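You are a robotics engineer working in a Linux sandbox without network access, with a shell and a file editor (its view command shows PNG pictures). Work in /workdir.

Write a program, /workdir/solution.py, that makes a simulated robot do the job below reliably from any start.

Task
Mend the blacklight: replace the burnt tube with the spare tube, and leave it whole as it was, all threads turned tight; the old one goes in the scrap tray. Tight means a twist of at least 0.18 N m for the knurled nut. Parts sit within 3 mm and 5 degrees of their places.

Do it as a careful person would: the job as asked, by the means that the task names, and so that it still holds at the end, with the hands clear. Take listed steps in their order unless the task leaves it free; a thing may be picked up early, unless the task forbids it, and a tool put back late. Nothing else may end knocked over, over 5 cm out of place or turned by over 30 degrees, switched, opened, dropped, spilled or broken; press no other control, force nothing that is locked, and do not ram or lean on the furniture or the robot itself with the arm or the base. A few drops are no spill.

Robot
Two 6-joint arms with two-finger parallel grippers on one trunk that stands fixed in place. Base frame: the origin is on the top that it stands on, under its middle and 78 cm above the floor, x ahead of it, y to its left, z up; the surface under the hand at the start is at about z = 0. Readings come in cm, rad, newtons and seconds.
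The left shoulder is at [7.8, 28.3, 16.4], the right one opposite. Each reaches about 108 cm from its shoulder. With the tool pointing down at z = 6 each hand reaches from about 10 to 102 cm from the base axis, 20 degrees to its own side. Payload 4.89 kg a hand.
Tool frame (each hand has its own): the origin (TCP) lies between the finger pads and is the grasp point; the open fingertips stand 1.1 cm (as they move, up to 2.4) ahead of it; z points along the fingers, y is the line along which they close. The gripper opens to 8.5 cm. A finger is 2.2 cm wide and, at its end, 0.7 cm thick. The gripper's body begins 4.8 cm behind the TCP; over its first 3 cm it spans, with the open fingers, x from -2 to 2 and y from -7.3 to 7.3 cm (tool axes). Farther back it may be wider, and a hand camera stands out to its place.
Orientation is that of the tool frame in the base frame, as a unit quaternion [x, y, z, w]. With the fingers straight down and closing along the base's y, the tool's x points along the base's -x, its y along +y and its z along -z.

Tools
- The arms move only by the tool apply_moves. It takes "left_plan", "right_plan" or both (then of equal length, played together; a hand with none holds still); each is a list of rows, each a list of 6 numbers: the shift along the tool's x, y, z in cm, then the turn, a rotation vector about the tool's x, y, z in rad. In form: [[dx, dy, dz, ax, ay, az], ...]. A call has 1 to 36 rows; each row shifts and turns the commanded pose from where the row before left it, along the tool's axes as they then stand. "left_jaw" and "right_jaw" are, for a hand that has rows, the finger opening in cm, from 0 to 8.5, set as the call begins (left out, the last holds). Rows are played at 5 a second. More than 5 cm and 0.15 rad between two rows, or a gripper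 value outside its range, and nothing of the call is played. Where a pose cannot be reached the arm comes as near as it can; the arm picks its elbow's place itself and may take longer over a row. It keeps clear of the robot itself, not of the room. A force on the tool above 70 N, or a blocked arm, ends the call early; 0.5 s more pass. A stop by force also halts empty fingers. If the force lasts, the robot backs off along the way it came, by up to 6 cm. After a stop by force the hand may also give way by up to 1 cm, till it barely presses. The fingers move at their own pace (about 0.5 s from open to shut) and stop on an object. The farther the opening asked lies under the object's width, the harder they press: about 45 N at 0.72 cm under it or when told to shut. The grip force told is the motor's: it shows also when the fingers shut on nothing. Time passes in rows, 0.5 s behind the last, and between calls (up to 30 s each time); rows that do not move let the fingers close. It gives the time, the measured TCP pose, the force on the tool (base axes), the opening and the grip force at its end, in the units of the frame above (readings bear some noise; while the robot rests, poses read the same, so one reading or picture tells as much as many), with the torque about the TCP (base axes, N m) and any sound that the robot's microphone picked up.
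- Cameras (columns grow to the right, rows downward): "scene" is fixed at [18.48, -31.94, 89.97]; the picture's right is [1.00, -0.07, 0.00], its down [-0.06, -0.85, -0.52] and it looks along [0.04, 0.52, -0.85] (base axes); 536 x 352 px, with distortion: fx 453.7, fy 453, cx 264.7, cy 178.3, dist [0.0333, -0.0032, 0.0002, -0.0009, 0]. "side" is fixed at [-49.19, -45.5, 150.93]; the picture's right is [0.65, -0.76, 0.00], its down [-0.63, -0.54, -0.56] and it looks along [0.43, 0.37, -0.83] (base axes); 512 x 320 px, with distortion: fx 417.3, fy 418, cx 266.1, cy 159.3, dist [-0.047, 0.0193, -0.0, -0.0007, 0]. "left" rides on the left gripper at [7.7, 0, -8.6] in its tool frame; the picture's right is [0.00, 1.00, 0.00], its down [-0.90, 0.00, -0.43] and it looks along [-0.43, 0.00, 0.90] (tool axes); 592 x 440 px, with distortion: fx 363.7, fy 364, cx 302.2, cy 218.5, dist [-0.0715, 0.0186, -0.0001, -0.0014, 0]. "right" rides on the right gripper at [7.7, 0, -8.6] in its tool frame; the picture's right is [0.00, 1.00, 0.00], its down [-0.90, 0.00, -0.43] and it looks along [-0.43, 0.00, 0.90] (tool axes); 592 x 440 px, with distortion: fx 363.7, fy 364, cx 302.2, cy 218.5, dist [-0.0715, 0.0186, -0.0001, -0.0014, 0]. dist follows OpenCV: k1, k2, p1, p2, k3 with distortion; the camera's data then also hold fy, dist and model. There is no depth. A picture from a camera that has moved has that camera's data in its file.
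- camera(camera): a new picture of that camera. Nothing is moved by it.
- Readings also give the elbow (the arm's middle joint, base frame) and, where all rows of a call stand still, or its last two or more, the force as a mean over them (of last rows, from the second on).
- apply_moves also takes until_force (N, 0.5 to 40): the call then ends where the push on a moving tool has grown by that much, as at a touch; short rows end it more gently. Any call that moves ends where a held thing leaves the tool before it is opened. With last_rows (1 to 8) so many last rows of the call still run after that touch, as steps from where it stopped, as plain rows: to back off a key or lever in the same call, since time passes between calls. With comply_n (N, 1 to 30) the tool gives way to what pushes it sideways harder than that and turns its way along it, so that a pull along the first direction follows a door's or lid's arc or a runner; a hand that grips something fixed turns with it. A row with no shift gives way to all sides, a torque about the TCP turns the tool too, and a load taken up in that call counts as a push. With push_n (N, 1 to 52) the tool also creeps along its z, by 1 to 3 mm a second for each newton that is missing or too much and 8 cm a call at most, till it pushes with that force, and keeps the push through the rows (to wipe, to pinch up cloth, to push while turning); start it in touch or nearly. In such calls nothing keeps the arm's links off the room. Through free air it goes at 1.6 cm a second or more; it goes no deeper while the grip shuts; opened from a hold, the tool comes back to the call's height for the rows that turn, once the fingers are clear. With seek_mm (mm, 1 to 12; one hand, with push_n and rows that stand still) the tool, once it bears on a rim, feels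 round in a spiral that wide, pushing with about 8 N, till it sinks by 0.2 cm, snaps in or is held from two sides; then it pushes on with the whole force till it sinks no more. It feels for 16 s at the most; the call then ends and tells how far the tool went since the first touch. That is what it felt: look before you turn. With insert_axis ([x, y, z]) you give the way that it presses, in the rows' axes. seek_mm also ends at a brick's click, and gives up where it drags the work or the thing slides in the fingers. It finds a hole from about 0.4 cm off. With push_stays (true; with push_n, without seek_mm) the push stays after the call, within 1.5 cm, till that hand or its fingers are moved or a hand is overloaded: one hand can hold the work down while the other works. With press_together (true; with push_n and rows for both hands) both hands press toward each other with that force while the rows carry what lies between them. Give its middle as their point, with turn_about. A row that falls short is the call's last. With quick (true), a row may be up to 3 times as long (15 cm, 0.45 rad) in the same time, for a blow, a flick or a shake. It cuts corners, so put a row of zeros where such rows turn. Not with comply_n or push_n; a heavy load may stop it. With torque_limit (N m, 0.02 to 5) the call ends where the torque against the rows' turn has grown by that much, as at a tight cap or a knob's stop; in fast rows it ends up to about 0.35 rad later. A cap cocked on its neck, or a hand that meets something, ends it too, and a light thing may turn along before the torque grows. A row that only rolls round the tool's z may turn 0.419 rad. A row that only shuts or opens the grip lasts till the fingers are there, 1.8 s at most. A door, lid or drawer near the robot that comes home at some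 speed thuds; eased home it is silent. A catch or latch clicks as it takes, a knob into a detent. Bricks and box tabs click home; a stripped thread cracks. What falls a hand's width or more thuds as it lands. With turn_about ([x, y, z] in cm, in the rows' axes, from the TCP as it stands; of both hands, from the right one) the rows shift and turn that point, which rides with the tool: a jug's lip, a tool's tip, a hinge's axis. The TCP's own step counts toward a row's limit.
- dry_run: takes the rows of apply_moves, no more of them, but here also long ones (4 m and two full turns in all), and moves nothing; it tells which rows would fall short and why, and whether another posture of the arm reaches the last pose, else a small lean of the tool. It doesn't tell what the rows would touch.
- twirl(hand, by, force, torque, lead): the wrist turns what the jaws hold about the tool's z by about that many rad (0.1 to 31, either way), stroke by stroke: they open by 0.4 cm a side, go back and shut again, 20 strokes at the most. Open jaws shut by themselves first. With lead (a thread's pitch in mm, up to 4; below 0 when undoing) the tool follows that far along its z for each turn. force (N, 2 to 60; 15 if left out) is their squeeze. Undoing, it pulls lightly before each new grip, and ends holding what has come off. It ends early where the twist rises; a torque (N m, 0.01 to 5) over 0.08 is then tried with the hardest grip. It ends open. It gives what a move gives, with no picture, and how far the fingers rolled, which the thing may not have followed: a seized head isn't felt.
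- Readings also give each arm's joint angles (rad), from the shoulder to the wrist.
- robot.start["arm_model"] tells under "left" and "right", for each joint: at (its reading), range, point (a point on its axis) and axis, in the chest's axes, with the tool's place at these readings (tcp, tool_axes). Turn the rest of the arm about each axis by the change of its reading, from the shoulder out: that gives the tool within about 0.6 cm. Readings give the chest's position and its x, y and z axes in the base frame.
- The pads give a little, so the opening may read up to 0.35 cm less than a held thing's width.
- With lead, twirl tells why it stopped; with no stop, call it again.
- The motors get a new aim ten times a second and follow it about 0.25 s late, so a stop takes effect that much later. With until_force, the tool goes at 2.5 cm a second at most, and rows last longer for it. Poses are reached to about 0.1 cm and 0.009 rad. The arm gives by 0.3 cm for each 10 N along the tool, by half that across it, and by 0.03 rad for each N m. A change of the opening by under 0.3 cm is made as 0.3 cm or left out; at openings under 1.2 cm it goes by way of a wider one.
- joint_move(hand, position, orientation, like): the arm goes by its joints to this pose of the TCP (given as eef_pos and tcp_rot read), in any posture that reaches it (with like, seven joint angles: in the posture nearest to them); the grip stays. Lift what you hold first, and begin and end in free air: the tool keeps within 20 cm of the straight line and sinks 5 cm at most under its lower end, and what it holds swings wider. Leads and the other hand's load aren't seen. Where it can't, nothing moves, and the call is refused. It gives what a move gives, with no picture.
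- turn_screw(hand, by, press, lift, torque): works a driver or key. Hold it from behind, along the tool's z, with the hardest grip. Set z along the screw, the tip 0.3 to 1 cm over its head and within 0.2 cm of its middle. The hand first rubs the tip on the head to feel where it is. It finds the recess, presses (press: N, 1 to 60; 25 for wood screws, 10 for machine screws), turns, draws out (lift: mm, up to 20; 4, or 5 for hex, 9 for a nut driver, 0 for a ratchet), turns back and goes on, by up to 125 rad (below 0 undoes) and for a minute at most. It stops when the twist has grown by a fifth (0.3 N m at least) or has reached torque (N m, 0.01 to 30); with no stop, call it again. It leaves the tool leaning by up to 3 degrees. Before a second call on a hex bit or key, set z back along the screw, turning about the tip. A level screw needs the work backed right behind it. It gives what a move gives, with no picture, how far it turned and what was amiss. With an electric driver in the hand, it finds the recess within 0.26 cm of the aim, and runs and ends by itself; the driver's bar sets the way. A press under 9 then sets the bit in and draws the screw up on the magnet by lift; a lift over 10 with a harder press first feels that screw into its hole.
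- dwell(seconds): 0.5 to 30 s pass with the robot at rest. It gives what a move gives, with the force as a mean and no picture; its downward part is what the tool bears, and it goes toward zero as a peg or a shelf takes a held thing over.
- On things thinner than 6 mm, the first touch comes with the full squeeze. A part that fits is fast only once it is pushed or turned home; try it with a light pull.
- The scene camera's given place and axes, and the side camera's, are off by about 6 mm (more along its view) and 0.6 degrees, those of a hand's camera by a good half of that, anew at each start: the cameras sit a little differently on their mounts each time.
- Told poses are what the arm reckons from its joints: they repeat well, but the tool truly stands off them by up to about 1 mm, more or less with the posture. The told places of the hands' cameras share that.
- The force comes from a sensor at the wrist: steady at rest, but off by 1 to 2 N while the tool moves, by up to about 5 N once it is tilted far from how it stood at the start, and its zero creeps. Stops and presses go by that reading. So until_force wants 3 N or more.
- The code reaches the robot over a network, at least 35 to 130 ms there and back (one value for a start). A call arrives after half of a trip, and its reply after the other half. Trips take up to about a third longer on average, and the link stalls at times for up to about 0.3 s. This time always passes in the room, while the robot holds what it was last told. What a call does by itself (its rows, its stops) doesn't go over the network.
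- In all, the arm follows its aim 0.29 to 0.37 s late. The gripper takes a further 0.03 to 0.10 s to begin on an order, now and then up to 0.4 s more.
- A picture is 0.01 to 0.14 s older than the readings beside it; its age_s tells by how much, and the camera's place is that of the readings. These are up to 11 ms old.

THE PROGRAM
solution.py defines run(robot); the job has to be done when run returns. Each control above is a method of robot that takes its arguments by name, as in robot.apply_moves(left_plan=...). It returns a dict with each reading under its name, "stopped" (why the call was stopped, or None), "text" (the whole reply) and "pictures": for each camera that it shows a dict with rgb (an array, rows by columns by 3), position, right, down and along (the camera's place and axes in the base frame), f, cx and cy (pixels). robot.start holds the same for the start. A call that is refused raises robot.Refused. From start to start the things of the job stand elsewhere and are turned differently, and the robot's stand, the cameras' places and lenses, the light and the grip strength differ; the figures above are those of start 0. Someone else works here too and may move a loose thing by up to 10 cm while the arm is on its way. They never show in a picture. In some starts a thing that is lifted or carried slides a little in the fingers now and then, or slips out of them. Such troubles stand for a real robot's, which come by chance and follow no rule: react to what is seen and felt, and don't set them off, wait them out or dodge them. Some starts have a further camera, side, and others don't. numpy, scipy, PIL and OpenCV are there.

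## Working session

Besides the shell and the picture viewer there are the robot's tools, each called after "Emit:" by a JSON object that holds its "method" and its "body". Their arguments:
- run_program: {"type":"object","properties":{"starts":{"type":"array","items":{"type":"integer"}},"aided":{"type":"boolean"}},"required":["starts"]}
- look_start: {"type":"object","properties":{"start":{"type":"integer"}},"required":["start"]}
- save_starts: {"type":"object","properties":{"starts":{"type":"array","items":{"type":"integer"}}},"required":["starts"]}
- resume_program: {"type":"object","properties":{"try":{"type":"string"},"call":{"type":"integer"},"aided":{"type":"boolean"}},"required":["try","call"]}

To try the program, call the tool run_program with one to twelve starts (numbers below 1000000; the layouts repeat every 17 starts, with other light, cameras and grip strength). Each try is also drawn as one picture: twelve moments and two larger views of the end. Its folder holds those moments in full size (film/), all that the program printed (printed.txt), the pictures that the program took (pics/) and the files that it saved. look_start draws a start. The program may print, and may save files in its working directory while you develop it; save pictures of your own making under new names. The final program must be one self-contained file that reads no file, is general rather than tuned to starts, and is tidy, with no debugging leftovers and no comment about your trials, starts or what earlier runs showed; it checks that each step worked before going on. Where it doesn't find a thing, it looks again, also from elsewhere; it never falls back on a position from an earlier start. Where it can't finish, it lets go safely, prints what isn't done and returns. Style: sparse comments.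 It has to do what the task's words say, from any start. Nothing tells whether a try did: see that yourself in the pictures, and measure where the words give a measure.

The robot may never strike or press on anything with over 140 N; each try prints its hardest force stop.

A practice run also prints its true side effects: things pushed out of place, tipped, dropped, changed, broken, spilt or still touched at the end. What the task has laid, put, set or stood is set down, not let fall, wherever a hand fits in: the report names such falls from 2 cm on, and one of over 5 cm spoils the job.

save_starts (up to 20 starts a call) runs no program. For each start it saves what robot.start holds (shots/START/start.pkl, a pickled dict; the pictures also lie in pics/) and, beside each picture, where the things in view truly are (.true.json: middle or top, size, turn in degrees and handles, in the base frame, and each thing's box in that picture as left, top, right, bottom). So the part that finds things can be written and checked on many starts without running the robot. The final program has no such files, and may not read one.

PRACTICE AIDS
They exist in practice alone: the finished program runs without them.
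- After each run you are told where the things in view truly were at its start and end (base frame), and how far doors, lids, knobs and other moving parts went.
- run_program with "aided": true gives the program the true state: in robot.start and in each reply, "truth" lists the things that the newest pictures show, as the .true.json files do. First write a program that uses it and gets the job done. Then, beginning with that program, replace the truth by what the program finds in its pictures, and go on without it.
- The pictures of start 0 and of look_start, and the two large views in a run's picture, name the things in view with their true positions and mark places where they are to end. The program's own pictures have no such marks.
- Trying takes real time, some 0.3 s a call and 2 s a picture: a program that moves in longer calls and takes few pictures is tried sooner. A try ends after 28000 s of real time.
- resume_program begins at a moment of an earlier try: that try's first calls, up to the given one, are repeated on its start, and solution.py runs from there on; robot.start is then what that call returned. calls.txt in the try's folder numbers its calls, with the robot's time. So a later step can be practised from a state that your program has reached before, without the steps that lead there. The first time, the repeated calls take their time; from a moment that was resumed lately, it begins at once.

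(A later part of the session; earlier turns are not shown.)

```bash
cd /workdir && cat src/a_motion.py
```

```text
"""Replaces the blacklight's burnt tube: nuts and plates off, tubes swapped, plates and nuts on, nuts tight.

Things are found by fitting their shapes to the hand cameras' pictures. Lengths are in cm; poses are 4x4 matrices.
"""
from collections import namedtuple
from itertools import product

import cv2
import numpy as np
from scipy.ndimage import map_coordinates, maximum_filter
from scipy.spatial import cKDTree
from scipy.spatial.transform import Rotation

PI = np.pi
UP = np.array([0.0, 0.0, 1.0])


class Trouble(Exception):
    """A step of the job could not be done."""


# ---------------------------------------------------------------- geometry

def wrap(angle):
    return (angle + PI) % (2 * PI) - PI


def turn(vector):
    return Rotation.from_rotvec(vector).as_matrix()


def rotvec(matrix):
    return Rotation.from_matrix(matrix).as_rotvec()


def norm(vector):
    return float(np.linalg.norm(vector))


def ray(yaw):
    return np.array([np.cos(yaw), np.sin(yaw), 0.0])


def frame(position=(0, 0, 0), axes=np.eye(3)):
    pose = np.eye(4)
    pose[:3, :3], pose[:3, 3] = axes, position
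    return pose


def flat(x, y, z, yaw):
    return frame([x, y, z], turn([0, 0, yaw]))


def down(x, y, z, yaw):
    """Tool pose with the fingers down and the camera on the side that yaw points to."""
    return frame([x, y, z], turn([0, 0, yaw]) @ np.diag([1.0, -1.0, -1.0]))


def yaw_of(pose):
    return float(np.arctan2(pose[1, 0], pose[0, 0]))


def shifted(pose, shift):
    return frame(pose[:3, 3] + shift, pose[:3, :3])


def at_height(pose, z):
    return shifted(pose, UP * (z - pose[2, 3]))


def carry(pose, points):
    return np.asarray(points, float) @ pose[:3, :3].T + pose[:3, 3]


def inverse(pose):
    return np.linalg.inv(pose)


def fingertip(opening):
    """How far the fingertips stand ahead of the TCP."""
    return float(np.sqrt(5.7 ** 2 - (opening / 2 - 0.5) ** 2) - 3.22)


# ---------------------------------------------------------------- arms

ROW_CM, ROW_RAD, ROLL_RAD, ROLL_MAX = 4.8, 0.145, 0.416, 2.9
UPPER_ARM, FOREARM, WRIST_LINK, TOOL_LENGTH, SIDE_OFFSET = 42.5, 39.2, 10.0, 24.2, 13.4
STILL = [0.0] * 6


def row_between(a, b):
    step = inverse(a) @ b
    return [float(v) for v in (*step[:3, 3], *rotvec(step[:3, :3]))]


class Arm:
    """Moves one arm through poses of the base frame; aim is the pose last commanded."""

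    def __init__(self, robot, name):
        self.robot, self.name = robot, name
        self.side = 1 if name == "right" else -1
        axis = robot.start["arm_model"][name]["point"][0]
        self.base = np.add(robot.start["chest position"], axis)
        self.reply = robot.start
        self.aim = self.pose

    def reading(self, key):
        return self.reply[f"{self.name}_{key}"]

    @property
    def pose(self):
        return frame(self.reading("eef_pos"), Rotation.from_quat(self.reading("tcp_rot")).as_matrix())

    @property
    def opening(self):
        return self.reading("opening")

    @property
    def force(self):
        return np.array(self.reply.get(f"{self.name}_mean force", self.reading("contact_force")))

    def heard(self, sound):
        return any(line.startswith("heard") and sound in line for line in self.reply["text"].split("\n"))

    def wrist(self, pose):
        """For a tool pose: the arm's heading, the wrist's link, and the joint before it as seen from the shoulder."""
        wrist = pose[:3, 3] - TOOL_LENGTH * pose[:3, 2] - self.base
        radius = max(np.hypot(wrist[0], wrist[1]), SIDE_OFFSET)
        heading = np.arctan2(wrist[1], wrist[0]) - self.side * np.arcsin(SIDE_OFFSET / radius)
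        link = np.cross(pose[:3, 2], ray(heading + PI / 2))
        link /= norm(link)
        return heading, link, wrist - WRIST_LINK * link

    def posture(self, pose):
        """Base joint, wrist roll, and the span from shoulder to wrist, for a tool pose."""
        heading, link, inner = self.wrist(pose)
        roll = np.arctan2(-pose[:3, 0] @ np.cross(pose[:3, 2], link), -pose[:3, 0] @ link)
        return self.side * wrap(heading), self.side * roll, np.hypot(inner @ ray(heading), inner[2]), inner @ ray(heading)

    def wrist_points(self, pose):
        """Points round the wrist's three joints."""
        heading, link, inner = self.wrist(pose)
        joints = inner + [WRIST_LINK * link, 0 * link, -self.side * SIDE_OFFSET * ray(heading + PI / 2)]
        return (self.base + joints[:, None] + 7 * np.vstack([np.eye(3), -np.eye(3)])).reshape(-1, 3)

    def within_reach(self, pose):
        _, roll, span, ahead = self.posture(pose)
        return abs(roll) < ROLL_MAX + 0.06 and 16.5 < span < UPPER_ARM + FOREARM - 2.5 and ahead > 5

    def line(self, a, b, step):
        """Poses from a to b, turning the way round that the wrist allows."""
        (base_a, roll_a, *_), (base_b, roll_b, *_) = self.posture(a), self.posture(b)
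        swing = wrap(yaw_of(b) - yaw_of(a))
        needed = self.side * (wrap(base_b - base_a) - (roll_b - roll_a))
        swing += 2 * PI * round((needed - swing) / (2 * PI))
        lean = rotvec((turn(UP * swing) @ a[:3, :3]).T @ b[:3, :3])
        shift = b[:3, 3] - a[:3, 3]
        count = int(max(1, np.ceil(norm(shift) / step), np.ceil(norm(lean) / ROW_RAD)))
        poses = []
        if abs(swing) + norm(lean) > count * ROW_RAD:
            if a[2, 2] < -0.9999 and norm(lean) < 0.02:
                rest = swing - np.sign(swing) * count * (ROW_RAD - norm(lean) / count)
                rolls = int(np.ceil(abs(rest) / ROLL_RAD))
                poses = [a @ frame(axes=turn(-UP * rest * i / rolls)) for i in range(1, rolls + 1)]
                a, swing = poses[-1], swing - rest
                lean = rotvec((turn(UP * swing) @ a[:3, :3]).T @ b[:3, :3])
            else:
                count = int(np.ceil((abs(swing) + norm(lean)) / ROW_RAD))
        for t in np.arange(1, count + 1) / count:
            poses.append(frame(a[:3, 3] + t * shift, turn(UP * swing * t) @ a[:3, :3] @ turn(lean * t)))
        return poses

    def path(self, waypoints, step=ROW_CM):
        poses = [self.aim]
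        for goal in waypoints:
            poses += self.line(poses[-1], goal, step)
        return poses[1:]

    def play(self, poses, jaw=None, **options):
        """Plays the poses as rows; False if the call ended before the last one."""
        for first in range(0, len(poses), 36):
            part = [self.aim] + poses[first:first + 36]
            rows = [np.round(row_between(a, b), 6).tolist() for a, b in zip(part, part[1:])]
            call = {f"{self.name}_plan": rows, **options}
            if jaw is not None:
                call[f"{self.name}_jaw"] = float(np.clip(jaw, 0, 8.5))
            self.reply = self.robot.apply_moves(**call)
            self.aim, pose = part[-1], self.pose
            miss = row_between(self.aim, pose)
            if self.reply["stopped"] or "out of reach" in self.reply["text"] or norm(miss[:3]) > 0.8:
                self.aim = self.nearest_on(part, pose)
                return False
            if norm(self.force) < 2.5:
                self.aim = self.aim @ frame(0.2 * np.array(miss[:3]), turn(0.2 * np.array(miss[3:])))
        return True

    @staticmethod
    def nearest_on(poses, pose):
        """Where the commanded pose lies after a call that ended early."""
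        weight = np.array([1, 1, 1, 5, 5, 5])
        best, gap = pose, 0.35
        for a, b in zip(poses, poses[1:]):
            row, got = np.array(row_between(a, b)), np.array(row_between(a, pose))
            t = np.clip((row * weight) @ (got * weight) / max(norm(row * weight) ** 2, 1e-9), 0, 1)
            if norm((got - t * row) * weight) < gap:
                best, gap = a @ frame(t * row[:3], turn(t * row[3:])), norm((got - t * row) * weight)
        return best

    def go(self, *waypoints, jaw=None, step=ROW_CM, settle=1, **options):
        return self.play(self.path(waypoints, step) + [waypoints[-1]] * settle, jaw, **options)

    def touch(self, goal, force=4.0, step=0.4):
        """A slow move that ends at a touch; True if it touched."""
        return not self.play(self.path([goal], step), until_force=force)

    def grip(self, opening):
        self.play([self.aim], opening)

    def can_go(self, *waypoints):
        if not all(self.within_reach(pose) for pose in waypoints):
            return False
        poses = [self.aim] + self.path(waypoints)
        keep = np.unique(np.linspace(0, len(poses) - 1, min(len(poses), 37)).round().astype(int))
        rows = [row_between(poses[i], poses[j]) for i, j in zip(keep, keep[1:])]
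        verdict = self.robot.dry_run(**{f"{self.name}_plan": rows})["text"]
        log_dry(self, waypoints, len(rows), verdict)  # DEV
        return "fall short" not in verdict

    def around_base(self, base, reach, z, roll):
        heading = self.side * base
        x, y, _ = self.base + reach * ray(heading) + SIDE_OFFSET * ray(heading + self.side * PI / 2)
        return down(x, y, z, PI + heading - self.side * roll)

    def polar(self, pose):
        base, roll, _, ahead = self.posture(pose)
        return np.array([base, ahead + WRIST_LINK, pose[2, 3], roll])

    def swing(self, *goals):
        """Moves with the fingers down along arcs round the arm's own base."""
        start, poses = self.polar(self.aim), [self.aim]
        for goal in goals:
            count = 1 + int(norm(np.subtract(goal, start) * [8, 0.25, 0.25, 3]))
            for t in np.arange(1, count + 1) / count:
                poses += self.line(poses[-1], self.around_base(*(start + t * (goal - start))), ROW_CM)
            start = np.array(goal, float)
        return self.play(poses[1:])

    def park(self):
        """Folds the arm high up with its shoulder turned away from the work."""
        if self.aim[2, 3] < 36:
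            self.go(at_height(self.aim, 36), settle=0)
        base, _, _, roll = self.polar(self.aim)
        self.swing(np.array([base, 22, 60, roll]), np.array([2.36, 22, 60, np.clip(roll + 2.36 - base, -2, 2.5)]))

    def come_to(self, pose):
        """From far or from the parking place to a pose high over the work."""
        if self.aim[2, 3] < 36:
            self.go(at_height(self.aim, 36), settle=0)
        now, goal = self.polar(self.aim), self.polar(pose)
        if now[0] > 2:
            self.swing(np.array([goal[0], 22, 60, goal[3]]), goal)
        return self.go(pose)

    def stroke(self, angle, advance=0.0, jaw=None, rate=ROLL_RAD, **options):
        """Rolls about the tool's z, after the fingers have reached jaw."""
        count = int(np.ceil(abs(angle) / rate))
        poses = [self.aim @ frame(UP * advance * t, turn(UP * angle * t)) for t in np.arange(count + 1) / count]
        return self.play(poses if jaw is not None else poses[1:], jaw, **options)
```

```bash
cd /workdir && python3 build.py dev && cat build.py src/h_dev.py && cat sl.py nl.sh
```

```text
1949 lines
import sys,re
dev='dev' in sys.argv
files=['a_motion','b_view','c_shapes','d_match','e_bench','f_hands','g_job']+(['h_dev'] if dev else [])
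s=''.join(open(f'/workdir/src/{f}.py').read().rstrip('\n')+'\n' for f in files)
if dev: s+='\nFUZZ, FUZZ_SEED = %s, %d\n'%next(((dict(zip(('plate','nut','tube'),map(float,a[5:].split(',')[:3]))),int(a.split(',')[3])) for a in sys.argv if a.startswith('fuzz=')),(None,0))
if dev: s+='STOP = %d\n'%next((int(a[5:]) for a in sys.argv if a.startswith('stop=')),0)
if not dev: s=''.join(l for l in s.splitlines(True) if not l.rstrip().endswith('# DEV'))
compile(s,'solution.py','exec')
open('/workdir/solution.py','w').write(s); print(len(s.splitlines()),'lines')


import pickle as _pickle, time as _time
_D = dict(truth=[], t=0, meta=[], n=0, f=None)
np.set_printoptions(precision=2, suppress=True, linewidth=200)


def _out(text):
    if _D["f"] is None:
        _D["f"] = open("log.txt", "w")
    _D["f"].write(f"{_D['t']:6.1f} {text}\n"); _D["f"].flush()


def log(tag, match=None, part=None, rel=None, *rest):
    text = tag
    if part is not None:
        text += " " + part.name
    if match is not None:
        p = match.pose
        text += "" if match.shape not in NUTS else "/" + "UTI"[NUTS.index(match.shape)]
        text += f" #{_D['n']} {'ok' if match.good else 'BAD'} e{match.edges:.2f} c{match.colour:.2f} s{match.shown:.2f} at {p[:3,3]} y{np.degrees(yaw_of(p)):.1f} t{np.degrees(tilt_of(p)):.1f}"
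        name = {"blacklight": "blacklight housing"}.get(part.name, part.name)
        c = [t for t in _D["truth"] if t["name"] == name and "centre" in t]
        if c:
            t = min(c, key=lambda t: norm(np.subtract(t["centre"], p[:3, 3])))
            e = p[:3, 3] - t["centre"]
            if name == "blacklight housing": e[2] = 0
            text += f" ERR {e} {np.degrees(wrap(2 * (yaw_of(p) - np.radians(t['yaw']))) / 2) * (part.shape not in NUTS):.1f} tt{t['tilt']}"
    if rel is not None:
        text += f" rel {rel[:3,3]}"
    for r in rest:
        text += " " + (f"{r:.3f}" if isinstance(r, float) else str(r))
    _out(text)


def log_move(hand, done):
    r = hand.reply
    _D["t"] = r["t"]
    extra = " | ".join(l for l in r["text"].split("\n") if not l.startswith(("left", "right_", "chest", "head", "t:", "right joints", "truth")))
    _out(f"   mv {hand.name[0]} {hand.pose[:3,3]} y{np.degrees(yaw_of(hand.pose)):.0f} e{hand.pose[:3,3]-hand.aim[:3,3]} F{hand.force} T{np.array(hand.reading('torque'))} o{hand.opening} g{hand.reading('finger_force')} {'' if done else 'STOP'} {extra[:90]}")


def log_dry(hand, ways, n, text):
    if "fall short" in text:
        _out(f"   dry {hand.name[0]} {ways[-1][:3,3]} z{ways[-1][:3,2]} y{np.degrees(yaw_of(ways[-1])):.0f} n{n} {text[:260]!r}")


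def log_start(robot, job):
    def look(self):
        r = self.robot.camera(camera=self.name)
        pic = r["pictures"][self.name]
        _D["truth"], _D["n"], _D["t"] = r.get("truth", []), _D["n"] + 1, r.get("t", _D["t"])
        _D["meta"].append(dict(tag=job.steps[0][0], hand=self.name, tool=self.pose, opening=self.opening, truth=_D["truth"], mount=self.mount,
                               pic={k: v for k, v in pic.items() if k != "rgb"}, t=_D["t"]))
        _pickle.dump(_D["meta"], open("meta.pkl", "wb"))
        view = View(pic, self.mount)
        view.hide(self.pose, fingers(self.opening))
        return view
    Hand.look = look
    if STOP:
        del job.steps[STOP:]
    if FUZZ:
        _fuzz(robot, job)


def _fuzz(robot, job):
    rng = np.random.default_rng(int(abs(robot.start["pictures"]["scene"]["position"][0]) * 1e4) + FUZZ_SEED)
    plain, done = Hand.play, set()

    def play(self, poses, jaw=None, **options):
        part = self.load
        key = (part, len(job.steps))
        if part and norm((poses[-1][:2, 3] - self.aim[:2, 3])) > 4 and key not in done:
            done.add(key)
            if rng.random() < FUZZ["plate" if part.shape in PLATES else "nut" if part.shape in NUTS else "tube"]:
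                P = [self.aim] + poses
                d = np.cumsum([0] + [norm(b[:2, 3] - a[:2, 3]) for a, b in zip(P, P[1:])])
                s = rng.uniform(0.02, 0.98) * d[-1]
                k = int(np.searchsorted(d, s))
                t = (s - d[k - 1]) / (d[k] - d[k - 1])
                mid = moved(P[k - 1], t * np.array(row_between(P[k - 1], P[k])))
                Arm.play(self, P[1:k] + [mid])
                log("FUZZ DROP", None, part, None, (mid @ self.hold)[:3, 3], s, d[-1])
                Arm.play(self, [mid], part.shape.width + 1.0)
                ahead = shifted(mid, (poses[-1][:3, 3] - mid[:3, 3]) * [1, 1, 0] * min(1, rng.uniform(1, 4) / (d[-1] - s + 0.01)))
                return plain(self, [ahead], squeeze(part.shape))
        return plain(self, poses, jaw, **options)
    Hand.play = play
import sys,re,glob
# short view of a run: only what is unusual
for d in sorted(glob.glob(f'/workdir/runs/{sys.argv[1]}_start*')):
    if len(sys.argv)>2 and d.split('start')[1] not in sys.argv[2:]: continue
    print('==',d.split('/')[-1]); step=''; shown=None
    for l in open(d+'/log.txt'):
        l=l.rstrip()
        if 'STEP' in l: step=l; continue
        odd=any(k in l for k in ('BAD','SLIP','FUZZ','DRAG','NO GRASP','MISSED','refresh','RELAY','CAUGHT','NOT ENG','TROUBLE','crack','thud','snapped','left 0','left 1','left 2','blocked','out of reach')) or ('search' in l and 'look the' not in step)
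        m=re.search(r'ERR \[\s*(\S+)\s+(\S+)\s+(\S+)\s*\]',l)
        if m and max(abs(float(m[1])),abs(float(m[2])),abs(float(m[3]))/2)>0.3 and 'search' not in l: odd=True
        if odd:
            if shown!=step: print(step); shown=step
            print(' ',l[:165])
#!/bin/bash
# nl.sh RUN START [pattern]: compact non-move log
grep -v " mv \| twist\| dry " runs/$1_start$2/log.txt | grep -E "${3:-.}" | sed 's/knurled //; s/  */ /g' | awk '/search failed/{n++; next} {if(n) print "   (search failed x" n ")"; n=0; print substr($0,1,135)}'
```

Emit:
{"method": "run_program", "body": {"starts": [0,1,2,3,4,5,6,7,8,9,10,11], "aided": true}}

```text
start 0: the program ran to its end; ended at 632 s after 381 calls; force stops 0; side effects: none; picture: runs/019_start0/film.png
truly, at the start (base frame, cm): tube guard middle [18.0, 20.0, 5.0], turned -90.0 degrees; filter pane middle [18.0, 20.0, 5.8], turned -90.0 degrees; lamp bezel middle [18.0, 20.0, 6.7], turned -90.0 degrees; spare tube middle [23.5, 55.5, 1.2], turned -169.0 degrees; knurled nut middle [18.0, 29.0, 7.9], turned -90.0 degrees; knurled nut middle [18.0, 11.0, 7.9], turned -90.0 degrees; scrap top [25.0, -9.0, 0.4], turned -90.0 degrees; leaflet middle [43.5, 17.7, 13.3], turned -95.0 degrees; blacklight housing middle [18.0, 20.0, 3.9], turned -90.0 degrees; tube cradle middle [17.1, 56.2, 1.1], turned -128.0 degrees; scrap tray middle [25.0, -9.0, 1.3], turned -90.0 degrees
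truly, at the end (base frame, cm): tube guard middle [18.1, 20.0, 5.0], turned -90.0 degrees; filter pane middle [18.1, 20.0, 5.8], turned -90.0 degrees; lamp bezel middle [18.1, 19.9, 6.7], turned -90.0 degrees; spare tube middle [18.1, 20.0, 3.2], turned -90.0 degrees; knurled nut middle [18.1, 29.0, 7.9], turned -18.0 degrees; knurled nut middle [18.0, 11.0, 7.9], turned -30.0 degrees; burnt tube middle [25.1, -8.5, 1.2], turned -90.0 degrees; scrap top [25.0, -9.0, 0.4], turned -90.0 degrees; scrap tray middle [25.0, -9.0, 1.3], turned -90.0 degrees; leaflet middle [43.5, 17.7, 13.3], turned -95.0 degrees; blacklight housing middle [18.1, 20.0, 3.9], turned -90.0 degrees
The blacklight is mended and the burnt tube lies in the scrap tray.

start 1: the program ran to its end; ended at 637 s after 417 calls; force stops 0; side effects: none; picture: runs/019_start1/film.png
truly, at the start (base frame, cm): tube guard middle [13.0, 5.0, 5.0], turned -90.0 degrees; filter pane middle [13.0, 5.0, 5.8], turned -90.0 degrees; lamp bezel middle [13.0, 5.0, 6.7], turned -90.0 degrees; spare tube middle [24.8, 26.2, 1.2], turned -41.0 degrees; knurled nut middle [13.0, 14.0, 7.9], turned -90.0 degrees; knurled nut middle [13.0, -4.0, 7.9], turned -90.0 degrees; scrap top [20.0, -24.0, 0.4], turned -90.0 degrees; leaflet middle [39.1, -4.9, 13.3], turned -96.0 degrees
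truly, at the end (base frame, cm): tube guard middle [13.0, 4.8, 5.0], turned -91.0 degrees; filter pane middle [13.0, 4.7, 5.8], turned -91.0 degrees; lamp bezel middle [13.0, 4.8, 6.7], turned -91.0 degrees; spare tube middle [13.0, 4.8, 3.2], turned -91.0 degrees; knurled nut middle [13.1, 13.8, 7.9], turned -28.0 degrees; knurled nut middle [12.9, -4.2, 7.9], turned -43.0 degrees; burnt tube middle [20.0, -23.7, 1.2], turned -89.0 degrees; scrap top [20.0, -24.0, 0.4], turned -90.0 degrees; scrap tray middle [20.0, -24.0, 1.3], turned -90.0 degrees; leaflet middle [39.1, -4.9, 13.3], turned -96.0 degrees; blacklight housing middle [13.0, 4.8, 3.9], turned -91.0 degrees
The blacklight is mended and the burnt tube lies in the scrap tray.

start 2: the program ran to its end; ended at 990 s after 510 calls; force stops 0; side effects: none; picture: runs/019_start2/film.png
truly, at the start (base frame, cm): tube guard middle [18.0, 5.0, 5.0], turned -90.0 degrees; filter pane middle [18.0, 5.0, 5.8], turned -90.0 degrees; lamp bezel middle [18.0, 5.0, 6.7], turned -90.0 degrees; spare tube middle [16.4, 29.8, 0.8], turned 141.0 degrees; knurled nut middle [18.0, 14.0, 7.9], turned -90.0 degrees; knurled nut middle [18.0, -4.0, 7.9], turned -90.0 degrees; scrap top [25.0, -24.0, 0.4], turned -90.0 degrees; leaflet middle [44.1, 11.7, 13.3], turned -90.0 degrees
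truly, at the end (base frame, cm): tube guard middle [17.9, 4.9, 5.0], turned -90.0 degrees; filter pane middle [18.0, 4.9, 5.8], turned -90.0 degrees; lamp bezel middle [18.0, 4.9, 6.7], turned -90.0 degrees; spare tube middle [17.9, 4.9, 3.2], turned 90.0 degrees; knurled nut middle [17.9, 13.9, 7.9], turned -26.0 degrees; knurled nut middle [23.6, -8.8, 0.8], turned 170.0 degrees; burnt tube middle [25.0, -23.4, 1.2], turned -90.0 degrees; scrap top [25.0, -24.0, 0.4], turned -90.0 degrees; tube cradle middle [24.9, 37.2, 1.1], turned -97.0 degrees; leaflet middle [44.1, 11.7, 13.3], turned -90.0 degrees
Stopped, because the knurled nut was not found. Not done: screw a nut on tight; check the result.

start 3: the program ran to its end; ended at 581 s after 357 calls; force stops 0; side effects: none; picture: runs/019_start3/film.png
truly, at the start (base frame, cm): tube guard middle [18.0, 0.0, 5.0], turned -90.0 degrees; filter pane middle [18.0, 0.0, 5.8], turned -90.0 degrees; lamp bezel middle [18.0, 0.0, 6.7], turned -90.0 degrees; spare tube middle [23.6, 30.1, 1.1], turned -176.0 degrees; knurled nut middle [18.0, 9.0, 7.9], turned -90.0 degrees; knurled nut middle [18.0, -9.0, 7.9], turned -90.0 degrees; scrap top [25.0, -29.0, 0.4], turned -90.0 degrees; leaflet middle [44.3, 1.6, 13.3], turned -82.0 degrees; blacklight housing middle [18.0, 0.0, 3.9], turned -90.0 degrees; tube cradle middle [16.3, 30.0, 1.1], turned -115.0 degrees
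truly, at the end (base frame, cm): tube guard middle [17.9, -0.1, 5.0], turned -90.0 degrees; filter pane middle [18.0, -0.1, 5.8], turned -90.0 degrees; lamp bezel middle [18.0, -0.1, 6.7], turned -90.0 degrees; spare tube middle [18.0, -0.1, 3.2], turned -90.0 degrees; knurled nut middle [18.0, 8.9, 7.9], turned -29.0 degrees; knurled nut middle [18.0, -9.1, 7.9], turned -101.0 degrees; burnt tube middle [24.9, -28.5, 1.2], turned -90.0 degrees; scrap top [25.0, -29.0, 0.4], turned -90.0 degrees; scrap tray middle [25.0, -29.0, 1.3], turned -90.0 degrees; blacklight housing middle [18.0, -0.1, 3.9], turned -90.0 degrees; leaflet middle [44.3, 1.6, 13.3], turned -82.0 degrees
The blacklight is mended and the burnt tube lies in the scrap tray.

start 4: the program ran to its end; ended at 588 s after 371 calls; force stops 1, the hardest at 96 N; side effects: none; picture: runs/019_start4/film.png
truly, at the start (base frame, cm): tube guard middle [18.0, 0.0, 5.0], turned -90.0 degrees; filter pane middle [18.0, 0.0, 5.8], turned -90.0 degrees; lamp bezel middle [18.0, 0.0, 6.7], turned -90.0 degrees; spare tube middle [13.2, 21.4, 0.8], turned -125.0 degrees; knurled nut middle [18.0, 9.0, 7.9], turned -90.0 degrees; knurled nut middle [18.0, -9.0, 7.9], turned -90.0 degrees; scrap top [25.0, -29.0, 0.4], turned -90.0 degrees; leaflet middle [42.1, 9.7, 13.3], turned -94.0 degrees; tube cradle middle [26.0, 28.0, 1.1], turned -90.0 degrees; blacklight housing middle [18.0, 0.0, 3.9], turned -90.0 degrees
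truly, at the end (base frame, cm): tube guard middle [18.0, -0.1, 5.0], turned -90.0 degrees; filter pane middle [29.1, -2.1, 1.3], turned -90.0 degrees; lamp bezel middle [28.6, 0.5, 0.4], turned -90.0 degrees; spare tube middle [18.0, -0.1, 3.2], turned -90.0 degrees; knurled nut middle [25.9, 14.7, 0.8], turned -43.0 degrees; knurled nut middle [33.4, -14.4, 0.8], turned -38.0 degrees; burnt tube middle [25.0, -29.0, 1.2], turned -90.0 degrees; scrap top [25.0, -29.0, 0.4], turned -90.0 degrees; leaflet middle [42.5, 9.8, 13.3], turned -93.0 degrees; blacklight housing middle [18.0, -0.1, 3.9], turned -90.0 degrees; scrap tray middle [25.0, -29.0, 1.3], turned -90.0 degrees; tube cradle middle [26.0, 28.0, 1.1], turned -90.0 degrees
Stopped, because it did not work after several tries. Not done: put the filter pane back; put the lamp bezel back; screw a nut on tight; screw a nut on tight; check the result.

start 5: the program ran to its end; ended at 588 s after 409 calls; force stops 0; side effects: none; picture: runs/019_start5/film.png
truly, at the start (base frame, cm): tube guard middle [13.0, 5.0, 5.0], turned -90.0 degrees; filter pane middle [13.0, 5.0, 5.8], turned -90.0 degrees; lamp bezel middle [13.0, 5.0, 6.7], turned -90.0 degrees; spare tube middle [8.1, 26.4, 0.8], turned 12.0 degrees; knurled nut middle [13.0, 14.0, 7.9], turned -90.0 degrees; knurled nut middle [13.0, -4.0, 7.9], turned -90.0 degrees; scrap top [20.0, -24.0, 0.4], turned -90.0 degrees; leaflet middle [36.8, 10.3, 13.3], turned -93.0 degrees
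truly, at the end (base frame, cm): tube guard middle [13.0, 5.1, 5.0], turned -90.0 degrees; filter pane middle [12.9, 5.1, 5.8], turned -90.0 degrees; lamp bezel middle [12.9, 5.1, 6.7], turned -90.0 degrees; spare tube middle [12.9, 5.1, 3.3], turned 90.0 degrees; knurled nut middle [13.0, 14.0, 7.9], turned -17.0 degrees; knurled nut middle [12.9, -4.0, 7.9], turned -36.0 degrees; burnt tube middle [20.1, -23.4, 1.2], turned -90.0 degrees; scrap top [20.0, -24.0, 0.4], turned -90.0 degrees; scrap tray middle [20.0, -24.0, 1.3], turned -90.0 degrees; blacklight housing middle [12.9, 5.0, 3.9], turned -90.0 degrees; leaflet middle [36.8, 10.3, 13.3], turned -93.0 degrees
The blacklight is mended and the burnt tube lies in the scrap tray.

start 6: the program ran to its end; ended at 886 s after 486 calls; force stops 0; side effects: none; picture: runs/019_start6/film.png
truly, at the start (base frame, cm): tube guard middle [13.0, 15.0, 5.0], turned -90.0 degrees; filter pane middle [13.0, 15.0, 5.8], turned -90.0 degrees; lamp bezel middle [13.0, 15.0, 6.7], turned -90.0 degrees; spare tube middle [25.7, 51.0, 0.8], turned -88.0 degrees; knurled nut middle [13.0, 24.0, 7.9], turned -90.0 degrees; knurled nut middle [13.0, 6.0, 7.9], turned -90.0 degrees; scrap top [20.0, -14.0, 0.4], turned -90.0 degrees
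truly, at the end (base frame, cm): tube guard middle [13.0, 14.9, 5.0], turned -90.0 degrees; filter pane middle [13.0, 14.9, 5.8], turned -90.0 degrees; lamp bezel middle [13.0, 14.9, 6.7], turned -90.0 degrees; spare tube middle [13.0, 14.9, 3.2], turned -90.0 degrees; knurled nut middle [13.0, 23.9, 7.9], turned -15.0 degrees; knurled nut middle [13.0, 5.9, 7.9], turned -28.0 degrees; burnt tube middle [20.1, -13.7, 1.2], turned -90.0 degrees; scrap top [20.0, -14.0, 0.4], turned -90.0 degrees; scrap tray middle [20.0, -14.0, 1.3], turned -90.0 degrees; leaflet middle [38.9, 10.2, 13.3], turned -84.0 degrees; blacklight housing middle [13.0, 14.9, 3.9], turned -90.0 degrees
The blacklight is mended and the burnt tube lies in the scrap tray.

start 7: the program ran to its end; ended at 611 s after 377 calls; force stops 0; side effects: none; picture: runs/019_start7/film.png
truly, at the start (base frame, cm): tube guard middle [13.0, 0.0, 5.0], turned -90.0 degrees; filter pane middle [13.0, 0.0, 5.8], turned -90.0 degrees; lamp bezel middle [13.0, 0.0, 6.7], turned -90.0 degrees; spare tube middle [17.6, 16.7, 0.8], turned -170.0 degrees; knurled nut middle [13.0, 9.0, 7.9], turned -90.0 degrees; knurled nut middle [13.0, -9.0, 7.9], turned -90.0 degrees; leaflet middle [38.6, -1.2, 13.3], turned -84.0 degrees
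truly, at the end (base frame, cm): tube guard middle [13.1, -0.1, 5.0], turned -91.0 degrees; filter pane middle [13.1, 0.0, 5.8], turned -91.0 degrees; lamp bezel middle [13.1, 0.0, 6.7], turned -91.0 degrees; spare tube middle [13.1, -0.1, 3.2], turned -91.0 degrees; knurled nut middle [13.2, 8.9, 7.9], turned -38.0 degrees; knurled nut middle [13.0, -9.1, 7.9], turned -33.0 degrees; burnt tube middle [19.6, -28.0, 1.2], turned -90.0 degrees; scrap top [20.0, -29.0, 0.4], turned -90.0 degrees; leaflet middle [38.6, -1.2, 13.3], turned -84.0 degrees; blacklight housing middle [13.1, -0.1, 3.9], turned -91.0 degrees
The blacklight is mended and the burnt tube lies in the scrap tray.

start 8: the program ran to its end; ended at 701 s after 689 calls; force stops 0; side effects: none; picture: runs/019_start8/film.png
truly, at the start (base frame, cm): tube guard middle [18.0, 15.0, 5.0], turned -90.0 degrees; filter pane middle [18.0, 15.0, 5.8], turned -90.0 degrees; lamp bezel middle [18.0, 15.0, 6.7], turned -90.0 degrees; spare tube middle [18.5, 43.0, 0.8], turned 81.0 degrees; knurled nut middle [18.0, 24.0, 7.9], turned -90.0 degrees; knurled nut middle [18.0, 6.0, 7.9], turned -90.0 degrees; scrap top [25.0, -14.0, 0.4], turned -90.0 degrees; leaflet middle [43.6, 15.2, 13.3], turned -93.0 degrees; scrap tray middle [25.0, -14.0, 1.3], turned -90.0 degrees; tube cradle middle [26.0, 43.0, 1.1], turned -90.0 degrees; blacklight housing middle [18.0, 15.0, 3.9], turned -90.0 degrees
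truly, at the end (base frame, cm): tube guard middle [18.0, 14.9, 5.0], turned -90.0 degrees; filter pane middle [18.0, 14.9, 5.8], turned -90.0 degrees; lamp bezel middle [18.0, 14.9, 6.7], turned -90.0 degrees; spare tube middle [18.0, 14.9, 3.2], turned 90.0 degrees; knurled nut middle [18.0, 23.9, 7.9], turned -24.0 degrees; knurled nut middle [18.0, 5.9, 7.9], turned -35.0 degrees; burnt tube middle [25.0, -13.7, 1.2], turned -89.0 degrees; scrap top [25.0, -14.0, 0.4], turned -90.0 degrees; scrap tray middle [25.0, -14.0, 1.3], turned -90.0 degrees; leaflet middle [43.6, 15.2, 13.3], turned -93.0 degrees; blacklight housing middle [18.0, 14.9, 3.9], turned -90.0 degrees
The blacklight is mended and the burnt tube lies in the scrap tray.

start 9: the program ran to its end; ended at 637 s after 431 calls; force stops 0; side effects: none; picture: runs/019_start9/film.png
truly, at the start (base frame, cm): tube guard middle [13.0, 5.0, 5.0], turned -90.0 degrees; filter pane middle [13.0, 5.0, 5.8], turned -90.0 degrees; lamp bezel middle [13.0, 5.0, 6.7], turned -90.0 degrees; spare tube middle [9.3, 29.6, 0.8], turned -13.0 degrees; knurled nut middle [13.0, 14.0, 7.9], turned -90.0 degrees; knurled nut middle [13.0, -4.0, 7.9], turned -90.0 degrees; scrap top [20.0, -24.0, 0.4], turned -90.0 degrees; leaflet middle [37.4, 7.4, 13.3], turned -93.0 degrees; tube cradle middle [21.0, 33.0, 1.1], turned -90.0 degrees
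truly, at the end (base frame, cm): tube guard middle [13.1, 4.9, 5.0], turned -91.0 degrees; filter pane middle [13.1, 4.9, 5.8], turned -91.0 degrees; lamp bezel middle [13.1, 4.9, 6.7], turned -91.0 degrees; spare tube middle [13.1, 4.9, 3.2], turned 89.0 degrees; knurled nut middle [13.2, 13.9, 7.9], turned -24.0 degrees; knurled nut middle [13.0, -4.1, 7.9], turned 164.0 degrees; burnt tube middle [20.0, -24.0, 1.2], turned -90.0 degrees; scrap top [20.0, -24.0, 0.4], turned -90.0 degrees; scrap tray middle [20.0, -24.0, 1.3], turned -90.0 degrees; blacklight housing middle [13.1, 4.9, 3.9], turned -91.0 degrees; leaflet middle [37.4, 7.4, 13.3], turned -93.0 degrees
The blacklight is mended and the burnt tube lies in the scrap tray.

start 10: the program ran to its end; ended at 726 s after 437 calls; force stops 0; side effects: none; picture: runs/019_start10/film.png
truly, at the start (base frame, cm): tube guard middle [13.0, 15.0, 5.0], turned -90.0 degrees; filter pane middle [13.0, 15.0, 5.8], turned -90.0 degrees; lamp bezel middle [13.0, 15.0, 6.7], turned -90.0 degrees; spare tube middle [3.2, 21.4, 0.8], turned 90.0 degrees; knurled nut middle [13.0, 24.0, 7.9], turned -90.0 degrees; knurled nut middle [13.0, 6.0, 7.9], turned -90.0 degrees; scrap top [20.0, -14.0, 0.4], turned -90.0 degrees; tube cradle middle [21.0, 43.0, 1.1], turned -90.0 degrees; leaflet middle [36.6, 21.8, 13.3], turned -91.0 degrees
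truly, at the end (base frame, cm): tube guard middle [13.1, 14.9, 5.0], turned -90.0 degrees; filter pane middle [13.1, 14.9, 5.8], turned -91.0 degrees; lamp bezel middle [13.1, 14.9, 6.7], turned -91.0 degrees; spare tube middle [13.1, 14.9, 3.2], turned 90.0 degrees; knurled nut middle [13.1, 23.9, 7.9], turned -66.0 degrees; knurled nut middle [13.0, 5.9, 7.9], turned -81.0 degrees; burnt tube middle [20.0, -13.9, 1.2], turned -90.0 degrees; scrap top [20.0, -14.0, 0.4], turned -90.0 degrees; scrap tray middle [20.0, -14.0, 1.3], turned -90.0 degrees; blacklight housing middle [13.1, 14.9, 3.9], turned -90.0 degrees; leaflet middle [36.6, 21.8, 13.3], turned -91.0 degrees
The blacklight is mended and the burnt tube lies in the scrap tray.

start 11: the program ran to its end; ended at 628 s after 397 calls; force stops 0; side effects: none; picture: runs/019_start11/film.png
truly, at the start (base frame, cm): tube guard middle [18.0, 0.0, 5.0], turned -90.0 degrees; filter pane middle [18.0, 0.0, 5.8], turned -90.0 degrees; lamp bezel middle [18.0, 0.0, 6.7], turned -90.0 degrees; spare tube middle [15.8, 22.5, 0.8], turned -46.0 degrees; knurled nut middle [18.0, 9.0, 7.9], turned -90.0 degrees; knurled nut middle [18.0, -9.0, 7.9], turned -90.0 degrees; scrap top [25.0, -29.0, 0.4], turned -90.0 degrees; leaflet middle [43.4, -10.4, 13.3], turned -84.0 degrees
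truly, at the end (base frame, cm): tube guard middle [18.1, 0.0, 5.0], turned -90.0 degrees; filter pane middle [18.1, 0.0, 5.8], turned -90.0 degrees; lamp bezel middle [18.1, 0.0, 6.7], turned -90.0 degrees; spare tube middle [18.1, 0.0, 3.2], turned -90.0 degrees; knurled nut middle [18.1, 9.0, 7.9], turned -31.0 degrees; knurled nut middle [18.1, -9.0, 7.9], turned -18.0 degrees; burnt tube middle [25.0, -29.0, 1.2], turned -90.0 degrees; scrap top [25.0, -29.0, 0.4], turned -90.0 degrees; scrap tray middle [25.0, -29.0, 1.3], turned -90.0 degrees; leaflet middle [43.4, -10.4, 13.3], turned -84.0 degrees; blacklight housing middle [18.1, 0.0, 3.9], turned -90.0 degrees
The blacklight is mended and the burnt tube lies in the scrap tray.
```

```bash
cd /workdir && python3 sl.py 019 2 4 | cut -c1-170 | awk '/search failed/{n++; next} {if(n) print "   (search failed x" n ")"; n=0; print}' | head -120
```

```text
== 019_start2
   0.0 STEP look the work over
    41.1 leaflet leaflet #8 ok e0.76 c0.72 s0.79 at [44.01 11.61  0.  ] y-89.6 t0.0 ERR [ -0.09  -0.09 -13.3 ] 0.4 tt0
  41.1 STEP take a nut off
    46.3 leaflet leaflet #9 ok e0.75 c0.73 s0.79 at [44.   11.61  0.  ] y-89.6 t0.0 ERR [ -0.1   -0.09 -13.3 ] 0.4 tt0
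 120.6 STEP take a nut off
   125.9 leaflet leaflet #14 ok e0.75 c0.75 s0.80 at [44.01 11.6   0.  ] y-89.6 t0.0 ERR [ -0.09  -0.1  -13.3 ] 0.4 tt0
 198.7 STEP take the lamp bezel off
   203.9 leaflet leaflet #19 ok e0.76 c0.73 s0.78 at [44.  11.6  0. ] y-89.7 t0.0 ERR [ -0.1  -0.1 -13.3] 0.3 tt0
 224.4 STEP take the filter pane off
   228.0 leaflet leaflet #24 ok e0.75 c0.69 s0.79 at [44.   11.89  0.  ] y-89.7 t0.0 ERR [ -0.1    0.19 -13.3 ] 0.3 tt0
 248.4 STEP take the tube guard off
   252.4 leaflet leaflet #29 ok e0.74 c0.67 s0.78 at [44.01 11.9   0.  ] y-89.7 t0.0 ERR [ -0.09   0.2  -13.3 ] 0.3 tt0
 272.6 STEP put the burnt tube in the scrap tray
   276.1 search scrap tray #34 ok e0.75 c0.99 s1.00 at [ 25.02 -24.     1.3 ] y89.9 t0.0 ERR [ 0.02 -0.    0.  ] -0.1 tt0
   293.4 track scrap tray #37 ok e0.76 c0.95 s0.54 at [ 24.95 -23.45   1.3 ] y89.8 t0.0 ERR [-0.05  0.55  0.  ] -0.2 tt0
   305.1 search scrap tray #39 ok e0.76 c0.98 s1.00 at [ 25.04 -24.03   1.3 ] y89.9 t0.0 ERR [ 0.04 -0.03  0.  ] -0.1 tt0
 305.1 STEP fit the spare tube
   337.7 snapped spare tube True 2.496
 341.6 STEP put the tube guard back
   360.8 CAUGHT tube guard
 375.6 STEP put the filter pane back
   392.2 CAUGHT filter pane
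   398.7 CAUGHT filter pane
 512.1 STEP screw a nut on tight
   526.5 SLIP
   528.7 search knurled nut/U #87 ok e0.63 c0.97 s1.00 at [22.49 -2.83  1.6 ] y0.0 t0.0 ERR [-0.01 -0.03 -0.1 ] -0.0 tt180
   562.5 track knurled nut/U #88 BAD e0.46 c0.74 s1.00 at [22.47 -2.78  1.6 ] y0.0 t0.0 ERR [-0.03  0.02 -0.1 ] -0.0 tt180
   568.1 search knurled nut/U #89 ok e0.65 c0.97 s1.00 at [23.44 -2.76  5.12] y0.0 t0.0 ERR [0.94 0.04 3.42] -0.0 tt180
   589.9 track knurled nut/T #90 BAD e0.29 c0.94 s1.00 at [21.24 -3.42  5.9 ] y4.2 t0.0 ERR [-1.26 -0.62  4.2 ] -0.0 tt180
   595.2 search knurled nut/I #91 ok e0.50 c0.97 s1.00 at [22.31 -2.77  1.6 ] y0.0 t0.0 ERR [-0.19  0.03 -0.1 ] -0.0 tt180
   642.1 SLIP
   646.1 search knurled nut/I #97 ok e0.67 c0.97 s1.00 at [23.49 -8.75  0.8 ] y0.0 t0.0 ERR [-0.11  0.05  0.  ] 0.0 tt180
   656.9 track knurled nut/I #98 BAD e0.63 c0.61 s1.00 at [23.43 -8.65  0.8 ] y0.0 t0.0 ERR [-0.17  0.15  0.  ] 0.0 tt180
   661.6 search knurled nut/I #99 ok e0.64 c0.97 s1.00 at [23.55 -8.74  0.8 ] y0.0 t0.0 ERR [-0.05  0.06  0.  ] 0.0 tt180
   672.2 track knurled nut/I #100 BAD e0.67 c0.69 s1.00 at [23.47 -8.66  0.8 ] y0.0 t0.0 ERR [-0.13  0.14  0.  ] 0.0 tt180
   676.7 search knurled nut/I #101 ok e0.66 c0.97 s1.00 at [23.58 -8.71  0.8 ] y0.0 t0.0 ERR [-0.02  0.09  0.  ] 0.0 tt180
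   687.2 track knurled nut/I #102 BAD e0.63 c0.65 s1.00 at [23.46 -8.68  0.8 ] y0.0 t0.0 ERR [-0.14  0.12  0.  ] 0.0 tt180
   691.7 search knurled nut/I #103 ok e0.65 c0.97 s1.00 at [23.56 -8.74  0.8 ] y0.0 t0.0 ERR [-0.04  0.06  0.  ] 0.0 tt180
   702.4 track knurled nut/I #104 BAD e0.65 c0.62 s1.00 at [23.45 -8.63  0.8 ] y0.0 t0.0 ERR [-0.15  0.17  0.  ] 0.0 tt180
   706.9 search knurled nut/U #105 ok e0.86 c0.97 s1.00 at [23.6  -8.76  0.8 ] y0.0 t0.0 ERR [0.   0.04 0.  ] 0.0 tt180
   720.8 track knurled nut/I #107 BAD e0.64 c0.63 s1.00 at [23.46 -8.66  0.8 ] y0.0 t0.0 ERR [-0.14  0.14  0.  ] 0.0 tt180
   725.3 search knurled nut/U #108 ok e0.85 c0.97 s1.00 at [23.57 -8.74  0.8 ] y0.0 t0.0 ERR [-0.03  0.06  0.  ] 0.0 tt180
   739.3 track knurled nut/I #110 BAD e0.63 c0.63 s1.00 at [23.47 -8.64  0.8 ] y0.0 t0.0 ERR [-0.13  0.16  0.  ] 0.0 tt180
   (search failed x8)
   817.5 search knurled nut/U #119 ok e0.86 c0.97 s1.00 at [23.57 -8.74  0.8 ] y0.0 t0.0 ERR [-0.03  0.06  0.  ] 0.0 tt180
   831.7 track knurled nut/I #121 BAD e0.64 c0.62 s1.00 at [23.45 -8.64  0.8 ] y0.0 t0.0 ERR [-0.15  0.16  0.  ] 0.0 tt180
   (search failed x15)
   981.7 TROUBLE the knurled nut was not found
== 019_start4
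   0.0 STEP look the work over
    39.8 leaflet leaflet #8 ok e0.76 c0.74 s0.97 at [41.98  9.73  0.  ] y-94.2 t0.0 ERR [ -0.12   0.03 -13.3 ] -0.2 tt0
  39.8 STEP take a nut off
    45.1 leaflet leaflet #9 ok e0.76 c0.75 s0.97 at [41.99  9.75  0.  ] y-94.2 t0.0 ERR [ -0.11   0.05 -13.3 ] -0.2 tt0
 118.4 STEP take a nut off
   123.9 leaflet leaflet #14 ok e0.74 c0.74 s0.98 at [41.94  9.56  0.  ] y-94.1 t0.0 ERR [ -0.16  -0.14 -13.3 ] -0.1 tt0
 195.9 STEP take the lamp bezel off
   201.1 leaflet leaflet #19 ok e0.74 c0.80 s0.98 at [41.97  9.56  0.  ] y-94.0 t0.0 ERR [ -0.13  -0.14 -13.3 ] -0.0 tt0
 221.2 STEP take the filter pane off
   224.8 leaflet leaflet #24 ok e0.71 c0.77 s0.98 at [41.95  9.53  0.  ] y-94.0 t0.0 ERR [ -0.15  -0.17 -13.3 ] -0.0 tt0
 245.0 STEP take the tube guard off
   248.6 leaflet leaflet #29 ok e0.72 c0.80 s0.98 at [41.99  9.57  0.  ] y-94.0 t0.0 ERR [ -0.11  -0.13 -13.3 ] -0.0 tt0
 268.9 STEP put the burnt tube in the scrap tray
   273.2 search scrap tray #34 ok e0.72 c0.89 s1.00 at [ 25.08 -29.06   1.3 ] y90.0 t0.0 ERR [ 0.08 -0.06  0.  ] 0.0 tt0
   302.3 search scrap tray #39 ok e0.72 c0.82 s1.00 at [ 25.07 -29.08   1.3 ] y90.0 t0.0 ERR [ 0.07 -0.08  0.  ] 0.0 tt0
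 302.3 STEP fit the spare tube
   327.6 snapped spare tube True 2.701
 332.0 STEP put the tube guard back
   353.7 CAUGHT tube guard
 366.5 STEP put the filter pane back
   377.7 SLIP
   380.3 search filter pane #60 ok e0.60 c0.97 s1.00 at [25.22 -0.25  1.25] y89.9 t0.0 ERR [-0.08 -0.05 -0.05] -0.1 tt20
   380.3 refresh knurled nut/U #60 BAD e0.00 c0.50 s0.00 at [ 33.4  -14.46   0.8 ] y0.0 t0.0 ERR [-0.   -0.06  0.  ] 0.0 tt0
   380.3 refresh knurled nut/U #60 ok e0.85 c0.97 s1.00 at [25.79 14.67  0.8 ] y0.0 t0.0 ERR [-0.11 -0.03  0.  ] 0.0 tt0
   380.3 refresh lamp bezel #60 ok e0.93 c0.98 s0.31 at [27.34 -0.01  0.4 ] y-90.4 t0.0 ERR [-0.06 -0.11  0.  ] -0.4 tt0
   380.3 NO GRASP filter pane
   391.2 leaflet leaflet #61 ok e0.70 c0.78 s0.97 at [41.98  9.75  0.  ] y-94.2 t0.0 ERR [ -0.12   0.05 -13.3 ] -0.2 tt0
   395.7 track filter pane #62 ok e0.57 c0.81 s0.93 at [25.2  -0.26  0.45] y89.9 t0.0 ERR [-0.1  -0.06 -0.85] -0.1 tt20
   395.7 DRAG filter pane [ 2. -0.  0.]
   412.5 search filter pane #63 ok e0.81 c0.98 s1.00 at [26.02 -0.03  1.25] y90.3 t0.0 ERR [-0.08 -0.03 -0.05] 0.3 tt0
   412.5 refresh knurled nut/U #63 ok e0.75 c0.97 s1.00 at [ 33.37 -14.43   0.8 ] y0.0 t0.0 ERR [-0.03 -0.03  0.  ] 0.0 tt0
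   412.5 refresh knurled nut/U #63 ok e0.82 c0.97 s1.00 at [25.8 14.7  0.8] y0.0 t0.0 ERR [-0.1 -0.   0. ] 0.0 tt0
   412.5 refresh lamp bezel #63 ok e0.84 c0.98 s0.42 at [27.91  0.23  0.4 ] y-90.0 t0.0 ERR [-0.09 -0.07  0.  ] 0.0 tt0
   412.5 NO GRASP filter pane
   419.0 leaflet leaflet #64 ok e0.72 c0.82 s0.98 at [41.96  9.58  0.  ] y-94.1 t0.0 ERR [ -0.14  -0.12 -13.3 ] -0.1 tt0
   423.9 DRAG filter pane [2.   0.01 0.  ]
   441.2 search filter pane #66 ok e0.84 c0.98 s1.00 at [26.74  0.14  1.25] y90.6 t0.0 ERR [-0.06 -0.06 -0.05] -0.4 tt0
   441.2 refresh knurled nut/U #66 ok e0.77 c0.97 s1.00 at [ 33.38 -14.46   0.8 ] y0.0 t0.0 ERR [-0.02 -0.06  0.  ] 0.0 tt0
   441.2 refresh knurled nut/U #66 ok e0.80 c0.97 s1.00 at [25.79 14.66  0.8 ] y0.0 t0.0 ERR [-0.11 -0.04  0.  ] 0.0 tt0
   441.2 refresh lamp bezel #66 ok e0.84 c0.98 s0.41 at [28.56  0.41  0.4 ] y-90.4 t0.0 ERR [-0.04 -0.09  0.  ] -0.4 tt0
   461.4 CAUGHT filter pane
   471.3 CAUGHT filter pane
   474.2 lamp blacklight #77 BAD e0.50 c0.67 s0.16 at [17.92 -0.08  0.  ] y-90.1 t0.0 ERR [-0.08  0.02  0.  ] -0.1 tt0
   477.8 search blacklight #78 ok e0.60 c0.97 s1.00 at [29.57 -0.94  0.  ] y89.7 t0.0 ERR [11.57 -0.84  0.  ] -0.3 tt0
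   484.4 lamp blacklight #79 BAD e0.11 c0.10 s0.26 at [29.73 -0.94  0.  ] y-90.2 t0.0 ERR [11.73 -0.84  0.  ] -0.2 tt0
   488.6 search blacklight #80 ok e0.62 c0.96 s1.00 at [29.74 -1.6   0.  ] y89.9 t0.0 ERR [11.74 -1.5   0.  ] -0.1 tt0
   494.7 lamp blacklight #81 BAD e0.12 c0.14 s0.26 at [29.82 -1.6   0.  ] y-90.1 t0.0 ERR [11.82 -1.5   0.  ] -0.1 tt0
   498.7 search blacklight #82 ok e0.60 c0.95 s1.00 at [29.66 -2.25  0.  ] y90.3 t0.0 ERR [11.66 -2.15  0.  ] 0.3 tt0
   503.0 RELAY filter pane
   507.9 hold filter pane #83 ok e0.64 c0.80 s0.55 at [  8.18 -13.52   4.56] y90.3 t0.1 ERR [-0.02 -0.22  0.66] 0.3 tt7 rel [-2.75  0.03  1.89]
   511.0 SLIP
   520.2 search filter pane #84 ok e0.76 c0.98 s1.00 at [  5.44 -15.19   0.45] y88.1 t0.0 ERR [-0.06 -0.09 -0.05] 0.1 tt0
   540.4 lamp blacklight #87 BAD e0.06 c0.10 s0.64 at [29.65 -2.25  0.  ] y-89.8 t0.0 ERR [11.65 -2.15  0.  ] 0.2 tt0
   545.0 search blacklight #88 ok e0.63 c0.98 s1.00 at [29.19 -2.11  0.  ] y89.7 t0.0 ERR [11.19 -2.01  0.  ] -0.3 tt0
   545.0 RELAY filter pane
   576.6 lamp blacklight #93 BAD e0.03 c0.50 s0.50 at [29.19 -2.11  0.  ] y-90.3 t0.0 ERR [11.19 -2.01  0.  ] -0.3 tt0
   576.6 TROUBLE it did not work after several tries
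```

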